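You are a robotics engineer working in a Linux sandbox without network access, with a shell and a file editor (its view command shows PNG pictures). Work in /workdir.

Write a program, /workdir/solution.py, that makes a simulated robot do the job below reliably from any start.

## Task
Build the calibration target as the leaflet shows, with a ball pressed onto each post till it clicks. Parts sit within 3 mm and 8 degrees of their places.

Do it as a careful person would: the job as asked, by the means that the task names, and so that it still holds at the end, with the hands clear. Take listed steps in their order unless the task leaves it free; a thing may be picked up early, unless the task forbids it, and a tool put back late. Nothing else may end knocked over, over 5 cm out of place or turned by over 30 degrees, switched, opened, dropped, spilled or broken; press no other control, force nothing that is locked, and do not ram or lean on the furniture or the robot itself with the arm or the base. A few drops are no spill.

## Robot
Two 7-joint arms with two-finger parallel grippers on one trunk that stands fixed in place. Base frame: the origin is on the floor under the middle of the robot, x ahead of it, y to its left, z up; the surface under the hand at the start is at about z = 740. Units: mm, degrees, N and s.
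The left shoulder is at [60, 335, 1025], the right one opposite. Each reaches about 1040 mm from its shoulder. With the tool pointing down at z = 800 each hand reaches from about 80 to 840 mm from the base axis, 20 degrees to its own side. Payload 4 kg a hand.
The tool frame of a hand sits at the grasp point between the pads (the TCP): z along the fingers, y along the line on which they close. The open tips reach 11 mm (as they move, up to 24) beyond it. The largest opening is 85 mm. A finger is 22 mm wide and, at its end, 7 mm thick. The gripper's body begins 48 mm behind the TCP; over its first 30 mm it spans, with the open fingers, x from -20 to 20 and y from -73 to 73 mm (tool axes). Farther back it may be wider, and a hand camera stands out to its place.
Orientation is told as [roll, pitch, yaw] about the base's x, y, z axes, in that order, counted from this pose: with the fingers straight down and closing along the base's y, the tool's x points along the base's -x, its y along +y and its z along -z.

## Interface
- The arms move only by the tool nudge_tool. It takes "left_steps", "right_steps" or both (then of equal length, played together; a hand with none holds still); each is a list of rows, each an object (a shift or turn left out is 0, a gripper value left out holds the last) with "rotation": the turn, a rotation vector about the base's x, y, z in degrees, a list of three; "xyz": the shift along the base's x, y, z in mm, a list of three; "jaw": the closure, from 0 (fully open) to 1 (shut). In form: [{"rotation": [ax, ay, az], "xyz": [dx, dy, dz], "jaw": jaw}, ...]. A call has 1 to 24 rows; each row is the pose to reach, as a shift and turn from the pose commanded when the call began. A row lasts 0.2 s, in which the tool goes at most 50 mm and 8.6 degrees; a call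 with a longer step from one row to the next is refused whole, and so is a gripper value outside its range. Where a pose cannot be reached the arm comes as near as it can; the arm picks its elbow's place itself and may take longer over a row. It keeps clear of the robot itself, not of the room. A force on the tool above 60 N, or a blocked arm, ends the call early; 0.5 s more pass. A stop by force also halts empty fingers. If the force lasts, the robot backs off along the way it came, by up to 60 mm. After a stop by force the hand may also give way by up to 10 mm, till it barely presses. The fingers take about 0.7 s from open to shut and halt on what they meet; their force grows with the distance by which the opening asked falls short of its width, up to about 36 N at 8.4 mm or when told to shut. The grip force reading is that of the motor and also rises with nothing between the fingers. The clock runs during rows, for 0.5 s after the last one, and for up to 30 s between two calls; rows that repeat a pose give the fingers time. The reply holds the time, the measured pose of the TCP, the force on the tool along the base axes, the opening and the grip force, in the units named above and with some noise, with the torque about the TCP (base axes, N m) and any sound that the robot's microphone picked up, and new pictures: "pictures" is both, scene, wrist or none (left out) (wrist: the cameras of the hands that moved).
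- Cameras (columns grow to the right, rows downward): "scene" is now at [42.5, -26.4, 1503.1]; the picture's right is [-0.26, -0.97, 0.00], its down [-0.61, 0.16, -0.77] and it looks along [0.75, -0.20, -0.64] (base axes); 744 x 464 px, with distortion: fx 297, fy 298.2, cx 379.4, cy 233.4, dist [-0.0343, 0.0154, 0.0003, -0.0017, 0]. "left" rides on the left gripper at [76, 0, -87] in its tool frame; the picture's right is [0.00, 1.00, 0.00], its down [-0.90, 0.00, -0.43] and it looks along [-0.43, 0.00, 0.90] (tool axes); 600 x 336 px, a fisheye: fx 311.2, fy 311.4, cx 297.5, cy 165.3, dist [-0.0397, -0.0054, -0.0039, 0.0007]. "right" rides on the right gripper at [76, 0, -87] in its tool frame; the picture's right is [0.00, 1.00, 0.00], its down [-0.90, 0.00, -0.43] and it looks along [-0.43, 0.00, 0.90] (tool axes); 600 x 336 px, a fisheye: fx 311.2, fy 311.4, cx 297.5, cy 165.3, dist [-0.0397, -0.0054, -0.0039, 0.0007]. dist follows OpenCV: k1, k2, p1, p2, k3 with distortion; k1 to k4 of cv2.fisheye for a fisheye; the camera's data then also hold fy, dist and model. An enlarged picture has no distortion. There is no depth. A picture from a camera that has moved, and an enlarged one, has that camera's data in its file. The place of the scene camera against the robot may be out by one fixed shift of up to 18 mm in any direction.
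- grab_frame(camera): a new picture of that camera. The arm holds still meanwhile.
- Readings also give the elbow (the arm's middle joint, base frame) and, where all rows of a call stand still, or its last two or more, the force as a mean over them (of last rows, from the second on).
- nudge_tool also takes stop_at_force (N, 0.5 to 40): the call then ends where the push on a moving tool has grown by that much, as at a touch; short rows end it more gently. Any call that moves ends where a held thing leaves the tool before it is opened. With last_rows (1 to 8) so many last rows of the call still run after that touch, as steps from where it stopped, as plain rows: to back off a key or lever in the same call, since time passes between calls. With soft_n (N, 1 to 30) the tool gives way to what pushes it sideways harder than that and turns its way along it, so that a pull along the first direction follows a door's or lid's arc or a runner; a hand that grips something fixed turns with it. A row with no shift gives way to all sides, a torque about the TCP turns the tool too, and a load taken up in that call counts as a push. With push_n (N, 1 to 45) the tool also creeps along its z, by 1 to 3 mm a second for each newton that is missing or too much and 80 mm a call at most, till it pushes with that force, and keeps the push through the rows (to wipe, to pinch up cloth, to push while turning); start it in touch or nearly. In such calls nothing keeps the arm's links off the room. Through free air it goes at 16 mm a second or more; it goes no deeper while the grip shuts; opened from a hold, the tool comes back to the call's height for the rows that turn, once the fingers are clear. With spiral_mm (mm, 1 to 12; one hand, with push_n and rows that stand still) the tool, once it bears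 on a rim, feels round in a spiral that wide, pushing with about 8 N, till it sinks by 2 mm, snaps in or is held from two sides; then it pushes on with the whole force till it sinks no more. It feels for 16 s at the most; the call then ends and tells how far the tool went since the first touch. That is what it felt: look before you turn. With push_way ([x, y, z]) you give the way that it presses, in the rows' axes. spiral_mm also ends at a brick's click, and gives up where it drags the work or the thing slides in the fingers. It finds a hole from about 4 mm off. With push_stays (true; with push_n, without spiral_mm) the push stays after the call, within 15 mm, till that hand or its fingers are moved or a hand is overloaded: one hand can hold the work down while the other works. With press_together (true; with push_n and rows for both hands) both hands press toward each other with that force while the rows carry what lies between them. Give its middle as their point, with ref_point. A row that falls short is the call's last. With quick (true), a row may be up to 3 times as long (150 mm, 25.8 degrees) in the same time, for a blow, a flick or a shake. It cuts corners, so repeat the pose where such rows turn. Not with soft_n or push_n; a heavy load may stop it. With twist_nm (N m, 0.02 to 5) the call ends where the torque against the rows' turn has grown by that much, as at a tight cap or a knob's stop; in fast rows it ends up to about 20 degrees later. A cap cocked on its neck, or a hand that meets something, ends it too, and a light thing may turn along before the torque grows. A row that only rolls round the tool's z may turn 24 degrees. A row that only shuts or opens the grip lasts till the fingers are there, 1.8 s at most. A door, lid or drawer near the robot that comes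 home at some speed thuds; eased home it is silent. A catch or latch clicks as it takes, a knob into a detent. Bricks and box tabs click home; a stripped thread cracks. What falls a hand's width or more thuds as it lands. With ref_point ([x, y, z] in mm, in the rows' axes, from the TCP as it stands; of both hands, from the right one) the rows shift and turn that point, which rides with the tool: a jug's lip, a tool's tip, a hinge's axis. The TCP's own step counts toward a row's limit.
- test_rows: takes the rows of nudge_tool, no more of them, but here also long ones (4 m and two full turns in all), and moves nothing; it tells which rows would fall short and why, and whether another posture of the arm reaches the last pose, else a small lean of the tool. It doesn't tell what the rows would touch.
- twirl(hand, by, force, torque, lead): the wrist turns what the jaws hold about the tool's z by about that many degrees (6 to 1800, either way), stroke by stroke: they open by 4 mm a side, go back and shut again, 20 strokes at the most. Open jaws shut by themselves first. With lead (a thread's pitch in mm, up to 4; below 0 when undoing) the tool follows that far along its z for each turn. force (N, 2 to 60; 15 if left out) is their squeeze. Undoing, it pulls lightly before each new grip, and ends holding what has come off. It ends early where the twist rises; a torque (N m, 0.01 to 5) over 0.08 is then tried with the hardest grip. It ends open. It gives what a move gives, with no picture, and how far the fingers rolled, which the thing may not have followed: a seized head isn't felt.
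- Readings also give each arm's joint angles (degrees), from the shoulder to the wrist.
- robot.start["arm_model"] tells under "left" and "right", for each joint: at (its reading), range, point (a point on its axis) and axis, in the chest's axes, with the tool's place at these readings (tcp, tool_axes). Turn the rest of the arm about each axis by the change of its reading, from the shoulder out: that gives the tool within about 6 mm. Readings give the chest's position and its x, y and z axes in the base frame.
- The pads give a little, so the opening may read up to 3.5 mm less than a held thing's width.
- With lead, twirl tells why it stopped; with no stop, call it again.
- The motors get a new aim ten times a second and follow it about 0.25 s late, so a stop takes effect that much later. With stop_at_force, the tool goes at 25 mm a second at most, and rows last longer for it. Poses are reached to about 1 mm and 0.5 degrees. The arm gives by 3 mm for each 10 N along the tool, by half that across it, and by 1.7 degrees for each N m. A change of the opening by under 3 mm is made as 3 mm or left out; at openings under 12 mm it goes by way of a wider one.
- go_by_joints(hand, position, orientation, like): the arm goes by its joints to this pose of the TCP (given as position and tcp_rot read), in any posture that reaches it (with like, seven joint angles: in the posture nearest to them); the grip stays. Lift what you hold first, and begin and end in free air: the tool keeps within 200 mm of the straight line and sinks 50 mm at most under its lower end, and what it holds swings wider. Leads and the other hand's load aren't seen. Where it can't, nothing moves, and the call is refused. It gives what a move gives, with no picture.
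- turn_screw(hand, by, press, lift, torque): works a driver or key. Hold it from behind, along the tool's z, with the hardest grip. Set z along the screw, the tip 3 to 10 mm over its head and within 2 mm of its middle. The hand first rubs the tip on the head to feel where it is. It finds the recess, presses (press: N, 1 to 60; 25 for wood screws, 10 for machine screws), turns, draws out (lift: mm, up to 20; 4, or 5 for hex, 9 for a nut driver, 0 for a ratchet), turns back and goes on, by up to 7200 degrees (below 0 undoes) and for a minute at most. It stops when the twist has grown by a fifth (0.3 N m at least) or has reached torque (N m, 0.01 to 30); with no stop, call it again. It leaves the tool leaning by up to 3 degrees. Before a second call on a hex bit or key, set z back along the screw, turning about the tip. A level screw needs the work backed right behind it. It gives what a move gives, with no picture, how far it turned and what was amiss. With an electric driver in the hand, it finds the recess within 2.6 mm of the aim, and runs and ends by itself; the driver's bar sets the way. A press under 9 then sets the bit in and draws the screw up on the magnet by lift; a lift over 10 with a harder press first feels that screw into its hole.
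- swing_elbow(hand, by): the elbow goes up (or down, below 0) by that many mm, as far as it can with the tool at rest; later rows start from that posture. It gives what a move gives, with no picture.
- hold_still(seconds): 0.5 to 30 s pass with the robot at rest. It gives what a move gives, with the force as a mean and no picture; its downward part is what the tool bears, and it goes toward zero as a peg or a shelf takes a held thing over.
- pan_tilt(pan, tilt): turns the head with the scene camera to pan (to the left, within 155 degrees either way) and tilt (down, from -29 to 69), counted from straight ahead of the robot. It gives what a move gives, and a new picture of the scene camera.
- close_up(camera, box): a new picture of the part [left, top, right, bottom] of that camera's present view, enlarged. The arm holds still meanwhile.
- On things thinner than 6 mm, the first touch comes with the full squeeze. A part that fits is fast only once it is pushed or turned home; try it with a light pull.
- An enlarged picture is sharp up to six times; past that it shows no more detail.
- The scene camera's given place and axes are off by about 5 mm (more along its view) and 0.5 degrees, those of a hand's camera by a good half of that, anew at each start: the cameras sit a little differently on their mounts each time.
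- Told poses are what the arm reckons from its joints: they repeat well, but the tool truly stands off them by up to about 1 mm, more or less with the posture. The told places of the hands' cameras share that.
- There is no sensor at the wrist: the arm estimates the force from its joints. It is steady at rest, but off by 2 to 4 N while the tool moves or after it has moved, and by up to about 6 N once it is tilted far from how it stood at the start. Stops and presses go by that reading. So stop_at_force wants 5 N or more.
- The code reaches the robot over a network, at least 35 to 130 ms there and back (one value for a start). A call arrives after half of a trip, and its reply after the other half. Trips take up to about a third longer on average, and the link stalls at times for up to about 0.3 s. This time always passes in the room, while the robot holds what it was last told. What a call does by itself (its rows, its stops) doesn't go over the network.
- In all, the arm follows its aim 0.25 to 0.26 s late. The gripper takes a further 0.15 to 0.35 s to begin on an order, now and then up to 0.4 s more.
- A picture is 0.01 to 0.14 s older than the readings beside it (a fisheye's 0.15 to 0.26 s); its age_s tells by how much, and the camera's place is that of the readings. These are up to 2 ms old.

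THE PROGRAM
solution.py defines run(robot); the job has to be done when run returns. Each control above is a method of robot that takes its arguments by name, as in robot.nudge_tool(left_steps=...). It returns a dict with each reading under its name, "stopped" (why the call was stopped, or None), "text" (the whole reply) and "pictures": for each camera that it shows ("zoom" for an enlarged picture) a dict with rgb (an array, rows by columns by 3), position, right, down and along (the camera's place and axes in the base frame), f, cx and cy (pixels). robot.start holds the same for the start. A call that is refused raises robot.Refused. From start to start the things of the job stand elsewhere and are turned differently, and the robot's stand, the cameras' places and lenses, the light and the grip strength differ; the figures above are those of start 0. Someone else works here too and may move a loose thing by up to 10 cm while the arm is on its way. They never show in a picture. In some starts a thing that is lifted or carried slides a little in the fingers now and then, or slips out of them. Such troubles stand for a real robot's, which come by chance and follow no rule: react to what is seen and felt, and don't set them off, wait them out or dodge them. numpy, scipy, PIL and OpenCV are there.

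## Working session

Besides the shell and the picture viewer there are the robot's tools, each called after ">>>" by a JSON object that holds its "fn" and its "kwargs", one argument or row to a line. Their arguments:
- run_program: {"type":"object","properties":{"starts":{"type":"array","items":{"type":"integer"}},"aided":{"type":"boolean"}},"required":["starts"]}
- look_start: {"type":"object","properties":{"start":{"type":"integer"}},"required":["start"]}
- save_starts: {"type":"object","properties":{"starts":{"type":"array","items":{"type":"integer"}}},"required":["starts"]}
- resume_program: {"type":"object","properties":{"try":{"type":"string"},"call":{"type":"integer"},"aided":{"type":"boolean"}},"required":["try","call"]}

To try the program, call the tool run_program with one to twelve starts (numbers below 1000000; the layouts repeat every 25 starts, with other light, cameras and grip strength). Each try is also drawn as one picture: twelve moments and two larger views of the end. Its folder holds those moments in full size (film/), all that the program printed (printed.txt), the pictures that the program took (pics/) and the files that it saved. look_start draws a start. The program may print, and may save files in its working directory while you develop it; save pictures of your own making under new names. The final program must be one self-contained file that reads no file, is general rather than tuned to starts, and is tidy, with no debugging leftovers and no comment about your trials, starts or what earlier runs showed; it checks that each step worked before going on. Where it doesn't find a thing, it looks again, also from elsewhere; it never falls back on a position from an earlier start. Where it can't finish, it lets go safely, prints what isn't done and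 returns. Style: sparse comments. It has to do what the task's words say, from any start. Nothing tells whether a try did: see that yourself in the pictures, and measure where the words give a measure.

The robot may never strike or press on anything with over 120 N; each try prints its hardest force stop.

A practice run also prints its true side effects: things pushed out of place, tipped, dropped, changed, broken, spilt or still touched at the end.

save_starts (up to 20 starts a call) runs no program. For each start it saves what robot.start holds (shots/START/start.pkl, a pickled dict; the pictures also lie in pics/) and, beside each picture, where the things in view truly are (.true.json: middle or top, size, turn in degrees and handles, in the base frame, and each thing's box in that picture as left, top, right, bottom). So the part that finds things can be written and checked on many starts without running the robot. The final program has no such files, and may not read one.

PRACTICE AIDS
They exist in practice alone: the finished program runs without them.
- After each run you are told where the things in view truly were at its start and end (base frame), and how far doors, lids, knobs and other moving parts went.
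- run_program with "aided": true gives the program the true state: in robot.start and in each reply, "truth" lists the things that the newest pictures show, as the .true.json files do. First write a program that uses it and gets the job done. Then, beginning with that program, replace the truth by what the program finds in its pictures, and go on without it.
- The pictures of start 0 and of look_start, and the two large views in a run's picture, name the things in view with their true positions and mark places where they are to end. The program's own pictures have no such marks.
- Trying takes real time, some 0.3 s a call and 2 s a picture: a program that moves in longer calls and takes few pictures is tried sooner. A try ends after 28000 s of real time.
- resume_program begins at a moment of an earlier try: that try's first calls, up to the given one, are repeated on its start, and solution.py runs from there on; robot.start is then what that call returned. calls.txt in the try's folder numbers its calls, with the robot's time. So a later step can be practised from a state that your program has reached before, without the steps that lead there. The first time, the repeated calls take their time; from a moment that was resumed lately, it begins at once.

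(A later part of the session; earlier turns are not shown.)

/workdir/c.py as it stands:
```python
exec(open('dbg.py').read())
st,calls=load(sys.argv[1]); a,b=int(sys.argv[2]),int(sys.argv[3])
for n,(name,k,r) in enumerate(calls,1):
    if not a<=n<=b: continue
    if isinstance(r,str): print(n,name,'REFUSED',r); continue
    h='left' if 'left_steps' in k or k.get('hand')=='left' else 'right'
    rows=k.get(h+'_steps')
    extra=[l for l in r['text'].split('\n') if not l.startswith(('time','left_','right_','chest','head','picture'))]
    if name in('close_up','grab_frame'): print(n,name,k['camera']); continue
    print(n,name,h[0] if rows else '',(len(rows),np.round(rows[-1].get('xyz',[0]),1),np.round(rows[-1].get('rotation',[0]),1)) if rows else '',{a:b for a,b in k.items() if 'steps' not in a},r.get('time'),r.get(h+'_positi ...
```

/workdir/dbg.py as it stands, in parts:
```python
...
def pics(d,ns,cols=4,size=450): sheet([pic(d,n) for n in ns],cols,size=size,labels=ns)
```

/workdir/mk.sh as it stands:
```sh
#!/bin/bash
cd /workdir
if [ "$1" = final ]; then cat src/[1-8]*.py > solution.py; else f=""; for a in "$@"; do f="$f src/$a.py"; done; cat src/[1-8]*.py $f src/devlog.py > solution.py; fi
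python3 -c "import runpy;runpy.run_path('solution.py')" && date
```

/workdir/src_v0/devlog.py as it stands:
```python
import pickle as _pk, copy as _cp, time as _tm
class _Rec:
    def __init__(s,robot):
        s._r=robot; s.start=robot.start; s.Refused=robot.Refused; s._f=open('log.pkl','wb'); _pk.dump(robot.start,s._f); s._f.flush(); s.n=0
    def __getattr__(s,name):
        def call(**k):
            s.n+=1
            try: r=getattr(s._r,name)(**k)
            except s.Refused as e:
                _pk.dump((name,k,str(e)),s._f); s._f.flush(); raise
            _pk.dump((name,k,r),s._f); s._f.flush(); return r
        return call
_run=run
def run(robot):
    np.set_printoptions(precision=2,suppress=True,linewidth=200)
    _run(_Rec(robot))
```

>>> {"fn": "run_program", "kwargs": {
  "starts": [7]
}}

```text
start 7: the program ran to its end; ended at 775 s after 519 calls; force stops 0; side effects: none; picture: runs/011_start7/film.png
truly, at the start (base frame, mm): socket plate middle [611.0, -93.0, 751.0], turned -72.0 degrees; red post middle [579.0, 210.0, 770.0], turned -84.0 degrees; yellow post middle [651.0, 259.0, 778.0], turned 80.0 degrees; green post middle [460.0, 268.0, 777.0], turned -149.0 degrees; blue post middle [684.0, 121.0, 794.0], turned -84.0 degrees; chequered tile middle [478.0, -224.0, 749.0], turned -138.0 degrees; white gauge ball middle [642.0, -271.0, 762.0], turned 105.0 degrees; white gauge ball middle [790.0, -374.0, 753.0], turned 84.0 degrees; white gauge ball middle [788.0, -210.0, 753.0], turned -77.0 degrees; white gauge ball middle [708.0, -404.0, 762.0], turned 122.0 degrees; post board middle [629.0, 165.0, 748.0], turned -84.0 degrees; ball board middle [635.0, -378.0, 747.0], turned -95.0 degrees
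truly, at the end (base frame, mm): socket plate middle [611.0, -93.0, 751.0], turned -72.0 degrees; red post middle [558.0, -45.0, 771.0], turned -72.0 degrees; yellow post middle [596.0, -163.0, 779.0], turned -13.0 degrees; green post middle [624.0, -22.0, 787.0], turned 168.0 degrees; blue post middle [664.0, -142.0, 795.0], turned -5.0 degrees; chequered tile middle [612.0, -93.0, 765.0], turned -72.0 degrees; white gauge ball middle [596.0, -163.0, 813.0], turned -108.0 degrees; white gauge ball middle [664.0, -142.0, 845.0], turned -108.0 degrees; white gauge ball middle [627.0, -23.0, 829.0], turned 76.0 degrees; white gauge ball middle [558.0, -45.0, 797.0], turned -110.0 degrees; green hose plug middle [406.0, 592.0, 756.0], turned 0.0 degrees; red hose plug middle [447.0, 592.0, 756.0], turned 0.0 degrees; hose board middle [380.0, 820.0, 744.0], turned -90.0 degrees
Trying again: the ball part is not where it seemed.
Trying again: the ball part is not where it seemed.
Trying again: the ball part is not where it seemed.
Trying again: the ball part is not where it seemed.
Trying again: the ball part is not where it seemed.
The calibration target is built.
```

```bash
cd /workdir; grep -v " go .* 0 .* True" runs/011_start7/notes.txt | cut -c1-200 | head -230
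```

```text
13 calibrate left 0.91 [ 79.09  -0.38 -83.21]
14 gains [1.18 1.03 0.79]
20 calibrate right 0.9 [ 74.1   -0.19 -84.74]
21 gains [1.2  1.01 0.78]
24 plate 0.7 [613.  -92.6 762. ] yaw -72.7 tilt 0.0
27 board [0.53, 0.66] ball board [ 635.4 -379.1  740. ] yaw -95.3 tilt 0.0
33 board [0.59] post board [630.  163.9 740. ] yaw -83.6 tilt 0.0
33 register 0.61 [23.45 19.98 13.69]
33 leaflet 0.59 [ 827.9 -102.4  740. ] yaw -90.2 tilt 0.0
33 stays plate 0.68 [ 0.1 -0.   0. ]
33 stays ball board 0.65 [0.1 0.4 0. ]
33 stays post board 0.52 [-0.4  0.1 -0. ]
33 stays leaflet 0.59 [ 0.  0. -0.]
33 spot tile [(0.83, [481.0, -223.0, 749.0], 1), (0.18, [494.0, 643.0, 759.0], 24)]
33 spot blue [(0.58, [686.0, 120.0, 794.0], 0)]
33 spot green [(0.64, [469.0, 272.0, 777.0], 0)]
33 spot yellow [(0.63, [655.0, 257.0, 778.0], 0)]
33 spot red [(0.39, [583.0, 210.0, 770.0], 0)]
33 spot ball [(0.8, [643.0, -271.0, 761.0], 0), (0.7, [708.0, -406.0, 761.0], 0), (0.63, [788.0, -211.0, 752.0], 0), (0.57, [788.0, -375.0, 752.0], 0), (0.24, [542.0, -35.0, 774.0], 0)]
33 ==== tile 1
42 inspect tile right 0.66 [ 478.1 -222.9  738.5] yaw -138.6 tilt 0.5 was [ 480.4 -222.9  740. ] yaw -139.0 tilt 0.8
42 pick tile right 1.0 0/-139 0/-73 hold 6.8 goal [613.  -92.6 756. ] yaw -72.7 tilt 0.0
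45 follow tile 0.95 205 [-0.2 -1.  -0. ] -0.0
50 follow tile 0.92 205 [ 0.1  0.4 -0. ] 0.1
54 shut 43.9 24.7 [ 0.6 -0.5  0.4]
58 grip tile 0.9 [-0.1  0.  -0. ][-0.  -0.1  0.3] 0.91 [-0.3  0.   0.2][-0.  -0.5  0.3]
59 plate 0.78 268 [-0.9 -0.2 -0.1] 0.1
63 grip tile 0.9 [0. 0. 0.][ 0.  -0.1 -0. ] 0.91 [-0.2  0.   0.2][ 0.  -0.4  0. ]
64 plate 0.8 279 [0.1 0.  0.1] -0.1
66    left [ 0.1 -0.1  0.1] [ 0.2 -0.8  3.3] []
66    left [ 0.1 -0.1  0.1] [ 0.2 -0.8  3.3] []
66    left [ 0.1 -0.1  0.1] [ 0.2 -0.8  3.3] []
66    left [ 0.1 -0.1  0.1] [ 0.2 -0.8  3.3] []
67    left [ 0.2 -0.  -0.3] [-3.1 -2.7 11.9] []
69 grip tile 0.92 [ 0. -0. -0.][ 0.  -0.1 -0. ] 0.92 [-0.1 -0.   0.1][ 0.  -0.3 -0. ]
69    left [ 0.2 -0.  -0.2] [-3.1 -2.6 11.9] []
74 verify 0.93 [ 0.5 -0.1 -0. ] yaw 0.1 tilt 0.6
80 stays plate 0.68 [0.8 0.2 0. ]
80 stays ball board 0.64 [0.1 0.4 0. ]
80 stays post board 0.51 [-0.4  0.7 -0. ]
80 stays leaflet 0.59 [-0. -0. -0.]
80 seated tile 1.69
80 spot blue [(0.49, [691.0, 121.0, 794.0], 0)]
80 spot green [(0.63, [469.0, 272.0, 777.0], 0)]
80 spot yellow [(0.62, [655.0, 257.0, 778.0], 0)]
80 spot red [(0.38, [583.0, 210.0, 770.0], 0)]
80 spot ball [(0.8, [643.0, -271.0, 761.0], 0), (0.68, [708.0, -406.0, 761.0], 0), (0.64, [788.0, -211.0, 752.0], 0), (0.56, [788.0, -375.0, 752.0], 0), (0.22, [543.0, -40.0, 774.0], 0)]
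80 ==== blue 1
86 inspect blue left 0.54 [685.2 120.6 748.4] yaw -2.3 tilt 0.1 was [690.7 120.4 749. ] yaw -5.2 tilt 0.2
86 pick blue left 2.2 23/-92 23/-13 hold 9.8 goal [ 665.1 -141.3  750. ] yaw 77.4 tilt 0.0
90 follow blue 0.58 319 [-0.5 -0.6 -0.1] 0.8
95 follow blue 0.56 312 [-0.1 -0.1 -0.2] 0.6
99 shut 14.0 25.2 [-0.3  0.8  0.9]
105 grip blue 0.62 [-0.1  0.   0.1][-0.  -0.1  0.2] 0.63 [-0.9  0.   1. ][-0.   0.6  0.2]
106 plate 0.76 255 [-0.2 -1.  -0.2] 0.2
110 grip blue 0.62 [-0.  0.  0.][ 0.   0.  -0.1] 0.62 [-0.6  0.   0.7][ 0.   0.6 -0.1]
111 plate 0.74 220 [ 0.2  0.3 -0. ] -0.0
113    left [ 0.1 -0.5  9.7] [-0.2  0.6 -0.4] []
114    left [ 0.5 -0.2 -0.1] [-1.8  2.2  7.7] []
114    left [ 0.5 -0.2 -0.1] [-1.8  2.2  7.7] []
114    left [ 0.5 -0.2 -0.1] [-1.8  2.2  7.7] []
115    left [ 1.  -0.4 -0.2] [-1.2  2.5 10. ] []
117 grip blue 0.47 [-0.1  0.  -0.1][-0.   0.2  0.5] 0.59 [ 0.2  0.  -0. ][-0.   1.4  0.4]
117    left [-0.2  0.  -0.2] [-1.2  2.4 10.1] []
122 verify 0.64 [-0.2  0.3 -0.1] yaw -0.1 tilt 0.2
128 stays plate 0.66 [0.9 0.8 0. ]
128 stays ball board 0.64 [0.1 0.4 0. ]
128 stays post board 0.52 [-0.5  0.8 -0. ]
128 stays leaflet 0.59 [-0. -0. -0.]
128 seated tile 1.69
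128 seated blue 1.5
128 spot green [(0.65, [469.0, 272.0, 777.0], 0)]
128 spot yellow [(0.64, [655.0, 257.0, 778.0], 0)]
128 spot red [(0.37, [583.0, 210.0, 770.0], 0)]
128 spot ball [(0.79, [643.0, -271.0, 761.0], 0), (0.69, [708.0, -406.0, 761.0], 0), (0.62, [788.0, -211.0, 752.0], 0), (0.57, [788.0, -375.0, 752.0], 0), (0.25, [542.0, -34.0, 774.0], 0)]
128 ==== green 1
134 inspect green left 0.59 [461.9 269.9 739. ] yaw 90.8 tilt 0.2 was [468.7 271.7 740. ] yaw 90.0 tilt 0.3
134 pick green left 1.1 7/76 7/33 hold 10.5 goal [627.8 -23.5 749.8] yaw 47.6 tilt 0.0
137 follow green 0.72 294 [ 1.   0.2 -0.1] 0.5
142 follow green 0.79 292 [-0.1  0.1 -0.1] -0.0
146 shut 14.0 24.7 [-0.1  0.6 -0.3]
150 grip green 0.78 [ 0.1  0.  -0. ][ 0.   0.2 -0.5] 0.79 [-0.1  0.   0.2][ 0.1  0.4 -0.5]
151 plate 0.81 283 [-0.   0.6  0.1] 0.1
155 grip green 0.83 [-0.  0.  0.][0.  0.1 0.2] 0.83 [-0.2  0.   0.2][0.  0.2 0.2]
156 plate 0.79 271 [ 0.  -0.3 -0.2] 0.0
158    left [-0.1  0.2 -0. ] [-0.4  2.3  0.2] []
158    left [-0.1  0.2 -0. ] [-0.4  2.3  0.2] []
158    left [-0.1  0.2 -0. ] [-0.4  2.3  0.2] []
158    left [-0.1  0.2 -0. ] [-0.4  2.3  0.2] []
159    left [ 0.2 -0.2 -0.2] [-4.4  4.9 12.3] []
161 grip green 0.72 [-0.2 -0.   0. ][-0.  -0.1  2.4] 0.73 [-0.3 -0.   0.1][-0.  -0.1  2.8]
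161    left [ 0.3  0.1 -0.2] [-4.3  4.8 12.4] []
166 verify 0.83 [-0.2  0.1 -0.1] yaw -0.2 tilt 0.1
172 stays plate 0.64 [1.  0.5 0. ]
172 stays ball board 0.64 [0.1 0.4 0. ]
172 stays post board 0.53 [-0.4  0.2 -0. ]
172 stays leaflet 0.59 [ 0. -0. -0.]
172 seated tile 1.72
172 seated blue 1.5
172 seated green 1.5
172 spot yellow [(0.64, [655.0, 257.0, 778.0], 0)]
172 spot red [(0.38, [583.0, 210.0, 770.0], 0)]
172 spot ball [(0.8, [643.0, -271.0, 761.0], 0), (0.7, [708.0, -406.0, 761.0], 0), (0.64, [788.0, -211.0, 752.0], 0), (0.54, [788.0, -375.0, 752.0], 0), (0.23, [542.0, -33.0, 774.0], 0)]
172 ==== yellow 1
178 inspect yellow left 0.81 [650.5 259.  748.3] yaw 19.6 tilt 0.0 was [654.9 257.4 749. ] yaw 18.8 tilt 0.1
178 pick yellow left 1.5 15/80 15/-12 hold 10.0 goal [ 596.6 -163.2  749.7] yaw -72.3 tilt 0.0
181 follow yellow 0.89 289 [ 0.6 -0.1  0. ] 0.2
186 follow yellow 0.83 286 [-0.   0.2 -0.1] 0.0
190 shut 14.0 24.7 [-1.   1.6 -1. ]
195 grip yellow 0.83 [ 0.1 -0.   0.1][-0.  -0.2  0.3] 0.83 [-0.2 -0.   0.5][-0.   0.1  0.3]
196 plate 0.68 304 [-0.2 -0.2  0.2] -0.0
200 grip yellow 0.83 [ 0. -0.  0.][-0.  -0.  -0.1] 0.85 [-0.4 -0.   0.5][ 0.   0.5 -0.1]
201 plate 0.73 254 [0.1 0.  0.2] 0.0
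203    left [-0.1 -0.4 10.2] [-0.4  1.4 -0.4] []
204    left [-0.2 -0.2 -0.4] [-2.9  4.   8.4] []
204    left [-0.2 -0.2 -0.4] [-2.9  4.   8.4] []
204    left [-0.2 -0.2 -0.4] [-2.9  4.   8.4] []
205    left [-0.2 -0.3 -0.5] [-4.4  5.5 12.3] []
207 grip yellow 0.65 [ 0.1 -0.  -0.1][-0.   0.1  0.1] 0.68 [ 0.2 -0.   0. ][-0.   0.8  0.1]
207    left [-0.3 -0.3 -0.5] [-4.5  5.5 12.2] []
212 verify 0.82 [ 0.3 -0.4 -0. ] yaw -0.0 tilt 0.1
218 stays plate 0.61 [0.9 0.6 0. ]
218 stays ball board 0.65 [0.1 0.4 0. ]
218 stays post board 0.52 [-0.4  0.3 -0. ]
218 stays leaflet 0.59 [-0. -0. -0.]
218 seated tile 1.72
218 seated blue 1.5
218 seated green 1.5
218 seated yellow 1.5
218 spot red [(0.38, [583.0, 210.0, 770.0], 0)]
218 spot ball [(0.8, [643.0, -271.0, 761.0], 0), (0.68, [708.0, -406.0, 761.0], 0), (0.65, [788.0, -211.0, 752.0], 0), (0.56, [788.0, -375.0, 752.0], 0), (0.25, [542.0, -35.0, 774.0], 0)]
218 ==== red 1
224 inspect red left 0.71 [578.7 210.2 748.3] yaw 96.3 tilt 0.0 was [583.2 209.8 749. ] yaw 62.5 tilt 0.1
224 pick red left 1.0 0/21 0/33 hold 11.0 goal [558.9 -45.2 750. ] yaw 107.6 tilt 0.0
227 follow red 0.84 285 [ 0.5 -0.6  0. ] 0.1
232 follow red 0.81 279 [-0.1  0.1  0. ] 0.1
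236 shut 14.0 24.9 [-0.2  0.6 -0.3]
240 grip red 0.82 [-0.   0.   0.1][ 0.  -0.2  0.1] 0.82 [-0.2  0.   0.4][ 0.  -0.1 -0.1]
241 plate 0.75 258 [-0.3  0.6 -0.2] -0.0
245 grip red 0.81 [-0. -0.  0.][ 0.  -0.1 -0. ] 0.81 [-0.2 -0.   0.3][ 0.   0.  -0.1]
246 plate 0.63 221 [-0.  -0.1 -0.2] -0.0
248    left [ 0.2 -0.4 10. ] [ 0.9  1.1 -0.4] []
249    left [ 0.1 -0.4  0.2] [-1.9  2.   8.8] []
249    left [ 0.1 -0.4  0.2] [-1.9  2.   8.8] []
249    left [ 0.1 -0.4  0.2] [-1.9  2.   8.8] []
250    left [ 0.2 -0.5  0.2] [-3.2  3.8 12. ] []
252 grip red 0.72 [ 0.1 -0.   0. ][-0.   0.1  0.3] 0.75 [-0.5 -0.   0.3][-0.  -0.7 -0.3]
252    left [ 0.3 -0.5  0.1] [-3.2  3.8 12. ] []
257 verify 0.78 [-0.5 -0.1  0. ] yaw 0.1 tilt 0.2
263 stays plate 0.62 [1.4 0.1 0. ]
263 stays ball board 0.65 [0.1 0.4 0. ]
263 stays post board 0.53 [-0.4  0.5 -0. ]
263 stays leaflet 0.59 [-0. -0. -0.]
263 seated tile 1.71
263 seated blue 1.5
263 seated green 1.5
263 seated yellow 1.5
263 seated red 1.5
263 spot ball [(0.8, [643.0, -271.0, 761.0], 0), (0.67, [708.0, -406.0, 761.0], 0), (0.64, [788.0, -211.0, 752.0], 0), (0.57, [788.0, -375.0, 752.0], 0), (0.17, [578.0, -179.0, 761.0], 0)]
263 ==== red ball 1
269 hole 0.0 0.0 [ 708.3  -403.32  761.03]
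269 inspect ball right 0.66 [ 708.3 -403.3  761. ] yaw 0.0 tilt 0.0 was [ 708.  -405.8  761. ] yaw 0.0 tilt 0.0
269 pick ball right 1.0 0/53 0/176 hold 7.0 goal [558.7 -44.7 795.6] yaw 122.6 tilt 0.0
272 follow ball 0.99 90 [ 2.2 -0.   0. ] -0.0
277 follow ball 0.96 90 [-0.4  0.2  0.1] -0.0
281 shut 27.1 24.9 [-1.  -1.1  2.2]
286 grip ball 0.81 [ 0.5 -0.   0. ][ 0. -0.  0.] 0.87 [ 1.  -0.  -0.5][-0.  0. -0.]
287 plate 0.72 225 [-1.   0.6  0.3] -0.2
291 grip ball 0.81 [ 0.1 -0.  -0. ][0. 0. 0.] 0.84 [ 0.4  0.  -0.4][ 0. -0.  0.]
292 plate 0.65 222 [ 0.2  0.  -0.1] -0.0
293 post 0.8 173 [ 0.4 -0.2 -0. ]
295    left [0.6 0.  6.2] [-1.2 -0.8  0.6] []
296    left [0.6 0.4 5.8] [0.  0.2 2.6] []
297    left [ 1.3 -2.7 -2.3] [1.4 2.5 7.3] []
297    left [ 1.3 -2.7 -2.3] [1.4 2.5 7.3] []
298    left [ 1.  -2.7 -3.7] [ 0.5  1.6 14.5] []
299    left [ 1.6 -2.8 -4.6] [-0.5  1.7 15.9] []
300    left [  1.6  -2.5 -11.4] [-1.1  2.4 16.8] ['snap']
305 verify 0.92 [0.5 0.5 0.2] yaw 0.0 tilt 0.0
312 stays plate 0.62 [ 2.1 -0.5  0. ]
312 stays ball board 0.65 [0.1 0.4 0. ]
312 stays post board 0.52 [-0.4  0.4 -0. ]
312 stays leaflet 0.59 [-0. -0. -0.]
312 seated tile 1.69
312 seated blue 1.5
312 seated green 1.5
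312 seated yellow 1.5
312 seated red 0.98
312 seated red ball 0.92
312 spot ball [(0.84, [578.0, -45.0, 774.0], 0), (0.8, [643.0, -271.0, 761.0], 0), (0.64, [788.0, -211.0, 752.0], 0), (0.56, [788.0, -375.0, 752.0], 0)]
312 ==== yellow ball 1
318 hole 0.14 104.0 [559.94 -41.96 778.88]
318 inspect ball right 0.23 [559.9 -42.  778.9] yaw -27.6 tilt 104.0 was [578.1 -45.4 774. ] yaw 0.0 tilt 0.0
318 TROUBLE the ball part is not where it seemed
324 stays plate 0.61 [ 2.1 -0.5  0. ]
324 stays ball board 0.65 [0.1 0.4 0. ]
324 stays post board 0.54 [-0.4  0.6 -0. ]
324 stays leaflet 0.59 [-0. -0. -0.]
324 seated tile 1.7
324 seated blue 1.5
324 seated green 1.5
324 seated yellow 1.5
324 seated red 0.98
324 seated red ball 0.92
324 spot ball [(0.79, [643.0, -271.0, 761.0], 0), (0.83, [578.0, -45.0, 774.0], 0), (0.63, [788.0, -211.0, 752.0], 0), (0.56, [788.0, -375.0, 752.0], 0)]
324 ==== yellow ball 2
330 hole 0.0 0.0 [ 641.91 -270.34  761.13]
330 inspect ball right 0.66 [ 641.9 -270.3  761.1] yaw 0.0 tilt 0.0 was [ 643.4 -271.3  761. ] yaw -0.0 tilt 0.0
330 pick ball right 1.0 0/173 0/-34 hold 7.0 goal [ 595.1 -162.1  811.8] yaw 152.4 tilt 0.0
333 follow ball 0.96 90 [0.2 0.  0. ] 0.0
338 follow ball 0.91 90 [-0.  -0.2  0.1] 0.0
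342 shut 27.6 24.5 [ 0.3 -0.3  2.2]
347 grip ball 0.87 [0.2 0.  0. ][0. 0. 0.] 0.88 [0.1 0.  0.1][ 0. -0.  0.]
348 plate 0.68 204 [ 2.1 -1.4  0. ] -0.0
352 grip ball 0.86 [ 0. -0. -0.][-0.  0. -0.] 0.86 [ 0. -0. -0.][0. 0. 0.]
353 plate 0.64 216 [-0.3  0.4  0. ] -0.0
354 post 0.82 203 [-0.   0.2 -0. ]
356    left [0.9 0.1 1.2] [ 0.9 -0.8  2.8] []
356    left [0.9 0.1 1.2] [ 0.9 -0.8  2.8] []
356    left [0.9 0.1 1.2] [ 0.9 -0.8  2.8] []
356    left [0.9 0.1 1.2] [ 0.9 -0.8  2.8] []
357    left [1.2 0.4 0.8] [-0.1 -0.7 14. ] []
358    left [ 1.6  0.6 -0.6] [-1.1 -1.  16.9] []
359    left [ 2.2  0.9 -7.5] [-1.9 -1.2 16.3] []
361 grip ball 0.15 [0. 0. 0.][ 0. -0.  0.] 0.41 [-4.3 -0.   0.7][0. 0. 0.]
361    left [ 5.8 -1.4 -8.3] [-1.7 -1.2 16.3] []
367 press_on ['snap']
371 verify 0.83 [-0.2 -0.3  0.1] yaw 0.0 tilt 0.0
377 stays plate 0.56 [0.4 0.3 0. ]
377 stays ball board 0.65 [0.1 0.5 0. ]
```

```bash
cd /workdir && awk '$1>=371' runs/011_start7/notes.txt | grep -E "left|press|verify|TROUBLE|shut|grip|real|post " | grep -v " go \|stays" | cut -c1-200; grep " go " runs/011_start7/notes.txt | awk '{print $4,$6,$7}' | sort | uniq -c | sort -k1nr | head -20; python3 - <<'E'
exec(open('dbg.py').read())
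pics('011_start7',[291,293,305,352,354,361,371,308],4,420)
E
```

```text
371 verify 0.83 [-0.2 -0.3  0.1] yaw 0.0 tilt 0.0
383 TROUBLE the ball part is not where it seemed
407 shut 27.6 24.8 [-1.4  0.8  2.2]
412 grip ball 0.83 [ 0.  -0.  -0.1][-0.  0. -0.] 0.9 [ 0.5  0.  -0.8][-0. -0. -0.]
417 grip ball 0.89 [-0.  0. -0.][-0. -0. -0.] 0.89 [-0.  0.  0.][0. 0. 0.]
419 post 0.68 132 [-0.3 -0.1 -0. ]
421    left [1.  0.1 0.5] [-1.9 -1.5  9.2] []
421    left [1.  0.1 0.5] [-1.9 -1.5  9.2] []
421    left [1.  0.1 0.5] [-1.9 -1.5  9.2] []
421    left [1.  0.1 0.5] [-1.9 -1.5  9.2] []
422    left [1.  0.4 0.3] [-2.5 -2.2 14.2] []
423    left [1.5 0.6 0. ] [-3.  -2.3 17.8] []
424    left [ 1.9  0.8 -4.4] [ 0.3 -1.5 18.3] []
426 grip ball 0.33 [-0.8  0.  -0.1][ 0. -0.  0.] 0.85 [ 1.3  0.  -4.6][0. 0. 0.]
426    left [ 1.8  0.6 -0.8] [-0.7 -1.2 17. ] ['snap']
431 verify 0.85 [-0.  -0.2 -0. ] yaw -0.0 tilt 0.0
443 TROUBLE the ball part is not where it seemed
455 TROUBLE the ball part is not where it seemed
467 TROUBLE the ball part is not where it seemed
491 shut 27.6 25.2 [-1.1  1.1  0.8]
496 grip ball 0.68 [-0.2  0.  -0.1][0. 0. 0.] 0.82 [ 0.6 -0.  -1.6][ 0. -0.  0.]
501 grip ball 0.88 [ 0. -0.  0.][ 0. -0.  0.] 0.88 [-0. -0.  0.][ 0. -0.  0.]
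503 post 0.65 254 [-0.2 -0.2 -0. ]
505    left [ 0.2 -0.1  2. ] [-0.9 -0.6  1.7] []
505    left [ 0.2 -0.1  2. ] [-0.9 -0.6  1.7] []
505    left [ 0.2 -0.1  2. ] [-0.9 -0.6  1.7] []
505    left [ 0.2 -0.1  2. ] [-0.9 -0.6  1.7] []
506    left [1.1 0.3 1.3] [-0.6 -1.  13.5] []
507    left [1.6 0.7 0.2] [-1.6 -1.1 17.3] ['snap']
512 verify 0.85 [0.2 0.2 0.2] yaw 0.0 tilt 0.0
519 real 718 cpu 69
     12 0 True -11.0
      5 0 True -10.0
      5 0 True -14.0
      5 0 True -7.0
      5 0 True -9.0
      4 0 True -12.0
      3 0 True -6.0
      2 0 True -13.0
      2 0 True -15.0
      2 0 True -3.0
      2 0 True 15.0
      2 0 True 5.0
      2 0 True 9.0
      1 0 True -1.0
      1 0 True -2.0
      1 0 True -4.0
      1 0 True -49.0
      1 0 True -8.0
      1 0 True 0.0
      1 0 True 10.0[ WARN:0@0.328] global loadsave.cpp:275 findDecoder imread_('/workdir/runs/011_start7/pics/291_zoom.png'): can't open/read file: check file path/integrity
Traceback (most recent call last):
  File "<stdin>", line 2, in <module>
  File "<string>", line 56, in pics
  File "<string>", line 30, in pic
TypeError: 'NoneType' object is not subscriptable
```

View /workdir/pics/m.png

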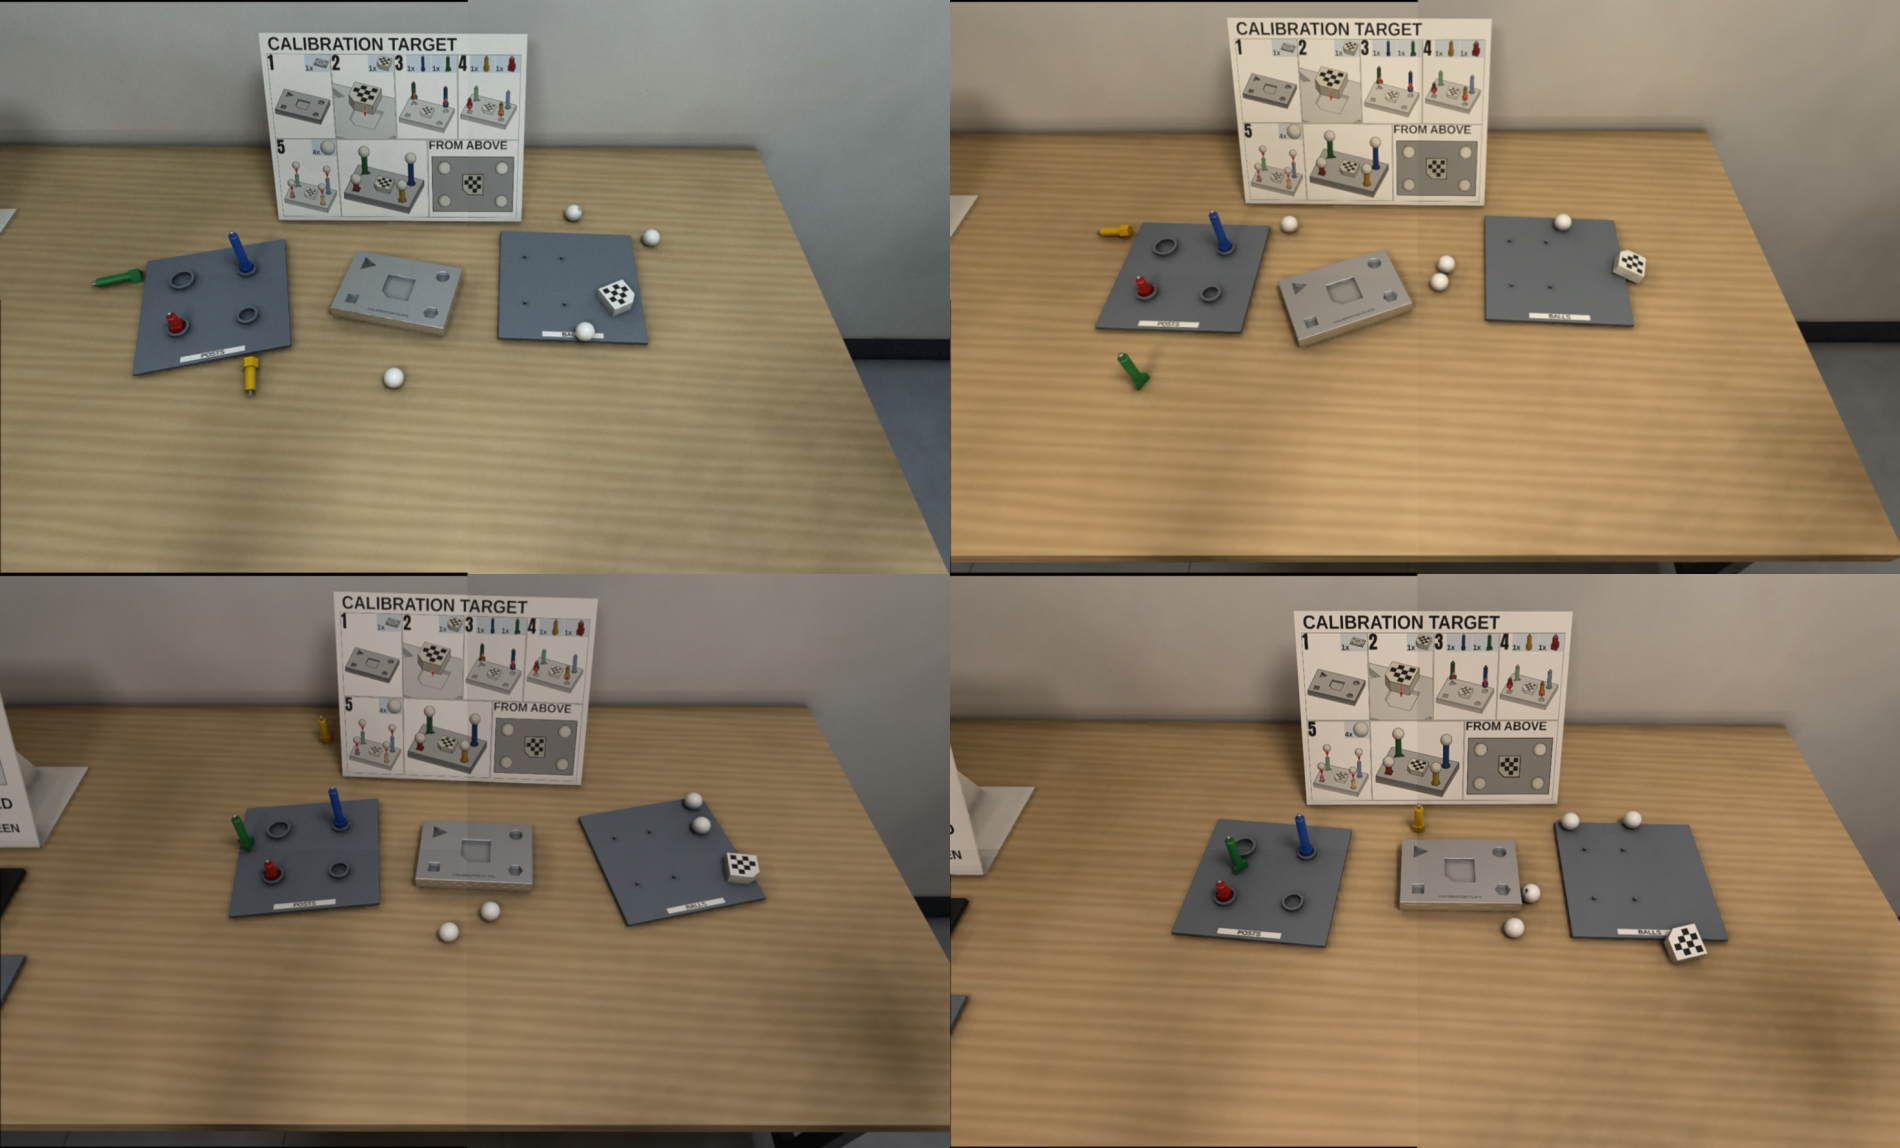

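```bash
cd /workdir && ls runs/011_start7/pics | grep png | tr '\n' ' '; python3 c.py 011_start7 293 301 | cut -c1-250;  python3 c.py 011_start7 355 368 | cut -c1-250; python3 c.py 011_start7 420 427 | cut -c1-250;python3 c.py 011_start7 504 508 | cut -c1-250
```

```text
000_left.png 000_right.png 000_scene.png 006_scene.png 007_zoom.png 008_zoom.png 009_zoom.png 010_zoom.png 014_zoom.png 015_zoom.png 016_zoom.png 023_zoom.png 024_zoom.png 025_zoom.png 029_zoom.png 033_zoom.png 040_zoom.png 048_zoom.png 051_zoom.png 055_zoom.png 061_zoom.png 071_zoom.png 072_zoom.png 076_zoom.png 077_zoom.png 083_zoom.png 089_zoom.png 093_zoom.png 094_zoom.png 095_zoom.png 096_zoom.png 100_zoom.png 103_zoom.png 108_zoom.png 114_zoom.png 126_zoom.png 127_zoom.png 131_zoom.png 132_zoom.png 139_zoom.png 145_zoom.png 148_zoom.png 149_zoom.png 150_zoom.png 151_zoom.png 156_zoom.png 159_zoom.png 162_zoom.png 168_zoom.png 177_zoom.png 178_zoom.png 182_zoom.png 183_zoom.png 189_zoom.png 194_zoom.png 198_zoom.png 199_zoom.png 200_zoom.png 201_zoom.png 204_zoom.png 207_zoom.png 211_zoom.png 216_zoom.png 226_zoom.png 227_zoom.png 231_zoom.png 232_zoom.png 239_zoom.png 244_zoom.png 247_zoom.png 248_zoom.png 249_zoom.png 250_zoom.png 254_zoom.png 257_zoom.png 260_zoom.png 266_zoom.png 274_zoom.png 275_zoom.png 279_zoom.png 280_zoom.png 287_zoom.png 292_zoom.png 295_zoom.png 296_zoom.png 297_zoom.png 298_zoom.png 302_zoom.png 305_zoom.png 308_zoom.png 313_zoom.png 323_zoom.png 324_zoom.png 328_zoom.png 329_zoom.png 330_zoom.png 343_zoom.png 347_zoom.png 348_zoom.png 349_zoom.png 350_zoom.png 354_zoom.png 357_zoom.png 360_zoom.png 361_zoom.png 362_zoom.png 363_zoom.png 366_zoom.png 369_zoom.png 373_zoom.png 378_zoom.png 387_zoom.png 388_zoom.png 393_zoom.png 394_zoom.png 395_zoom.png 402_zoom.png 412_zoom.png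 415_zoom.png 416_zoom.png 417_zoom.png 419_zoom.png 422_zoom.png 425_zoom.png 428_zoom.png 429_zoom.png 430_zoom.png 431_zoom.png 434_zoom.png 437_zoom.png 441_zoom.png 446_zoom.png 455_zoom.png 456_zoom.png 460_zoom.png 461_zoom.png 462_zoom.png 470_zoom.png 475_zoom.png 478_zoom.png 479_zoom.png 480_zoom.png 481_zoom.png 484_zoom.png 487_zoom.png 490_zoom.png 491_zoom.png 492_zoom.png 493_zoom.png 497_zoom.png 500_zoom.png 503_zoom.png 504_zoom.png 505_zoom.png 506_zoom.png 509_zoom.png 512_zoom.png 515_zoom.png 516_zoom.png 517_zoom.png 518_zoom.png 521_zoom.png 525_zoom.png 528_zoom.png 533_zoom.png 542_zoom.png 543_zoom.png 547_zoom.png 548_zoom.png 550_zoom.png 559_zoom.png 563_zoom.png 564_zoom.png 565_zoom.png 566_zoom.png 293 close_up right
294 nudge_tool r (1, array([ 0.5,  0.1, -9.5]), array([-0. , -0.3,  0.3])) {} 444.7 [557.7, -44.0, 825.9] [-0.1, 0.2, 175.7] [-0.5, -0.3, -0.1] 27.1 ["right joints allow a turn about the tool's z of: [180.0, -250.0]"]
295 nudge_tool r (6, array([  0.2,  -0. , -17.8]), array([ 0. ,  0.2, -0.3])) {'stop_at_force': 8} 446.3 [558.5, -44.0, 819.3] [-0.2, 0.0, 175.4] [-1.2, -0.8, 0.6] 27.1 ["right joints allow a turn about the tool's z of: [180.0, -250.0]", "stopped in 
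296 nudge_tool r (6, array([0., 0., 0.]), array([0., 0., 0.])) {'push_n': 8, 'push_way': [0, 0, -1]} 448.1 [558.4, -43.7, 818.9] [-0.3, 0.2, 175.4] [0.0, 0.2, 2.6] 27.1 ["right joints allow a turn about the tool's z of: [180.0, -250.0]"]
297 nudge_tool r (6, array([0., 0., 0.]), array([0., 0., 0.])) {'push_n': 12, 'push_way': [0, 0, -1], 'spiral_mm': 4} 465.4 [559.0, -46.9, 810.8] [-0.7, 0.5, 175.1] [1.4, 2.5, 7.3] 26.9 ["right joints allow a turn about the tool's z of: [180.0, -250.
298 nudge_tool r (4, array([0., 0., 0.]), array([0., 0., 0.])) {'push_n': 14, 'push_way': [0, 0, -1]} 466.8 [558.7, -46.8, 809.4] [-0.6, 0.5, 175.1] [0.5, 1.6, 14.5] 26.9 ["right joints allow a turn about the tool's z of: [180.0, -250.0]"]
299 nudge_tool r (4, array([0., 0., 0.]), array([0., 0., 0.])) {'push_n': 18, 'push_way': [0, 0, -1]} 468.2 [559.3, -46.9, 808.5] [-0.6, 0.6, 175.1] [-0.5, 1.7, 15.9] 26.9 ["right joints allow a turn about the tool's z of: [180.0, -250.0]"]
300 nudge_tool r (4, array([0., 0., 0.]), array([0., 0., 0.])) {'push_n': 23, 'push_way': [0, 0, -1]} 469.6 [559.3, -46.6, 801.7] [-0.6, 0.5, 175.1] [-1.1, 2.4, 16.8] 26.9 ["right joints allow a turn about the tool's z of: [180.0, -250.0]", 'heard: s
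301 nudge_tool r (1, array([0]), array([0])) {} 471.2 [559.2, -46.6, 802.0] [-0.6, 0.5, 175.1] [0.1, -1.1, 1.4] 43.7 ["right joints allow a turn about the tool's z of: [180.0, -250.0]"]
355 nudge_tool r (1, array([-0.6, -0. , -9.5]), array([0.4, 0.1, 0.1])) {} 551.1 [597.3, -163.7, 841.7] [-0.1, -0.2, -33.8] [-0.9, 0.0, 2.6] 27.6 ["right joints allow a turn about the tool's z of: [340.0, -90.0]"]
356 nudge_tool r (7, array([ -0.1,   0.6, -18. ]), array([-0.1,  0.1, -0.4])) {'stop_at_force': 8} 553.4 [598.1, -163.0, 829.9] [-0.1, -0.2, -34.3] [0.9, -0.8, 2.8] 27.6 ["right joints allow a turn about the tool's z of: [340.0, -90.0]", "stopped in 
357 nudge_tool r (4, array([0., 0., 0.]), array([0., 0., 0.])) {'push_n': 14, 'push_way': [0, 0, -1]} 554.8 [598.3, -162.8, 829.5] [0.1, -0.4, -34.3] [-0.1, -0.7, 14.0] 27.6 ["right joints allow a turn about the tool's z of: [340.0, -90.0]"]
358 nudge_tool r (4, array([0., 0., 0.]), array([0., 0., 0.])) {'push_n': 18, 'push_way': [0, 0, -1]} 556.2 [598.7, -162.5, 828.1] [0.2, -0.6, -34.3] [-1.1, -1.0, 16.9] 27.1 ["right joints allow a turn about the tool's z of: [340.0, -90.0]"]
359 nudge_tool r (4, array([0., 0., 0.]), array([0., 0., 0.])) {'push_n': 23, 'push_way': [0, 0, -1]} 557.6 [599.3, -162.3, 821.2] [0.3, -0.6, -34.3] [-1.9, -1.2, 16.3] 26.9 ["right joints allow a turn about the tool's z of: [340.0, -90.0]"]
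360 hold_still   {'seconds': 0.5} 558.8 [599.3, -162.2, 821.1] [0.3, -0.6, -34.3] [-1.7, -1.2, 16.3] 26.9 []
361 close_up right
362 nudge_tool r (1, array([0]), array([0])) {} 561.0 [599.5, -162.2, 821.7] [0.3, -0.6, -34.3] [-0.8, -0.1, 1.0] 43.7 ["right joints allow a turn about the tool's z of: [340.0, -90.0]"]
363 nudge_tool r (3, array([ 0.,  0., 28.]), array([-0., -0., -0.])) {} 562.3 [597.2, -163.4, 839.6] [-0.2, 0.0, -34.3] [-0.2, 0.3, 0.5] 43.7 ["right joints allow a turn about the tool's z of: [340.0, -90.0]"]
364 nudge_tool r (1, array([0]), array([0])) {} 563.7 [597.3, -163.8, 839.1] [-0.2, 0.0, -34.3] [-0.2, 0.2, 0.4] 25.5 ["right joints allow a turn about the tool's z of: [340.0, -90.0]"]
365 nudge_tool r (2, array([-0.4,  1. , 19.1]), array([-0.,  0., -0.])) {} 564.8 [596.8, -162.4, 858.2] [-0.2, 0.1, -34.3] [1.4, -0.9, -1.1] 25.5 ["right joints allow a turn about the tool's z of: [340.0, -90.0]"]
366 nudge_tool r (5, array([  0.1,  -0.4, -14. ]), array([-0.1, -0.1,  0. ])) {'stop_at_force': 8} 566.4 [597.2, -162.8, 844.4] [-0.2, 0.1, -34.3] [-0.8, -1.4, 1.2] 25.5 ["right joints allow a turn about the tool's z of: [340.0, -90.0]"]
367 nudge_tool r (4, array([0., 0., 0.]), array([0., 0., 0.])) {'push_n': 22, 'push_way': [0, 0, -1]} 567.8 [598.4, -162.2, 837.7] [-0.2, -0.2, -34.3] [-2.9, -2.0, 17.9] 25.5 ["right joints allow a turn about the tool's z of: [340.0, -90.0]", 'heard:
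368 nudge_tool r (5, array([ 0. ,  0. , 62.1]), array([-0., -0., -0.])) {} 569.5 [596.9, -162.5, 888.3] [-0.2, 0.1, -34.3] [1.2, -1.3, -0.2] 25.5 ["right joints allow a turn about the tool's z of: [340.0, -80.0]"]
420 nudge_tool r (1, array([-0.5,  0.2, -8.9]), array([-0. ,  0.2,  0.1])) {} 639.8 [631.5, -26.0, 857.2] [-0.2, 15.2, -49.4] [1.0, -0.1, 2.3] 27.6 ["right joints allow a turn about the tool's z of: [290.0, -90.0]"]
421 nudge_tool r (6, array([ -0.4,  -0.6, -17.3]), array([-0. , -0.3, -0.4])) {'stop_at_force': 8} 641.6 [632.1, -26.6, 845.4] [-0.1, 15.2, -49.9] [-1.9, -1.5, 9.2] 27.6 ["right joints allow a turn about the tool's z of: [300.0, -90.0]"]
422 nudge_tool r (4, array([0., 0., 0.]), array([0., 0., 0.])) {'push_n': 14, 'push_way': [0, 0, -1]} 643.0 [632.1, -26.3, 845.2] [0.1, 15.0, -49.9] [-2.5, -2.2, 14.2] 27.6 ["right joints allow a turn about the tool's z of: [300.0, -90.0]"]
423 nudge_tool r (4, array([0., 0., 0.]), array([0., 0., 0.])) {'push_n': 18, 'push_way': [0, 0, -1]} 644.5 [632.5, -26.1, 844.9] [0.3, 15.0, -49.8] [-3.0, -2.3, 17.8] 27.6 ["right joints allow a turn about the tool's z of: [300.0, -90.0]"]
424 nudge_tool r (4, array([0., 0., 0.]), array([0., 0., 0.])) {'push_n': 23, 'push_way': [0, 0, -1]} 645.9 [632.9, -25.9, 840.5] [0.5, 15.0, -49.8] [0.3, -1.5, 18.3] 27.6 ["right joints allow a turn about the tool's z of: [300.0, -90.0]"]
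425 hold_still   {'seconds': 0.5} 647.0 [632.8, -26.1, 839.3] [0.4, 15.0, -49.9] [-0.7, -1.2, 17.0] 27.6 ['heard: snap']
426 close_up right
427 nudge_tool r (1, array([0]), array([0])) {} 648.9 [632.9, -26.1, 838.7] [0.4, 15.0, -49.9] [0.9, 0.7, 1.1] 42.8 ["right joints allow a turn about the tool's z of: [300.0, -90.0]"]
504 nudge_tool r (1, array([ 0. , -0.9, -8.8]), array([0. , 0.1, 0.1])) {} 756.1 [666.7, -143.0, 872.3] [-0.6, -14.9, 123.5] [1.3, -1.6, 0.9] 27.6 ["right joints allow a turn about the tool's z of: [130.0, -240.0]"]
505 nudge_tool r (6, array([ -0.3,   0.3, -17.9]), array([0. , 0.1, 0.1])) {'stop_at_force': 8} 758.3 [666.6, -142.8, 861.4] [-0.9, -14.9, 124.1] [-0.9, -0.6, 1.7] 27.6 ["right joints allow a turn about the tool's z of: [130.0, -240.0]", "stopped in 
506 nudge_tool r (4, array([0., 0., 0.]), array([0., 0., 0.])) {'push_n': 14, 'push_way': [0, 0, -1]} 759.7 [667.5, -142.4, 860.7] [-0.8, -15.1, 124.2] [-0.6, -1.0, 13.5] 27.6 ["right joints allow a turn about the tool's z of: [130.0, -240.0]"]
507 nudge_tool r (4, array([0., 0., 0.]), array([0., 0., 0.])) {'push_n': 18, 'push_way': [0, 0, -1]} 761.1 [668.0, -142.1, 859.6] [-1.0, -15.2, 124.3] [-1.6, -1.1, 17.3] 27.6 ["right joints allow a turn about the tool's z of: [130.0, -240.0]", 'hear
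508 nudge_tool r (1, array([0]), array([0])) {} 762.7 [667.9, -142.1, 859.7] [-0.9, -15.2, 124.2] [0.5, -1.3, 1.6] 42.8 ["right joints allow a turn about the tool's z of: [130.0, -240.0]"]
```

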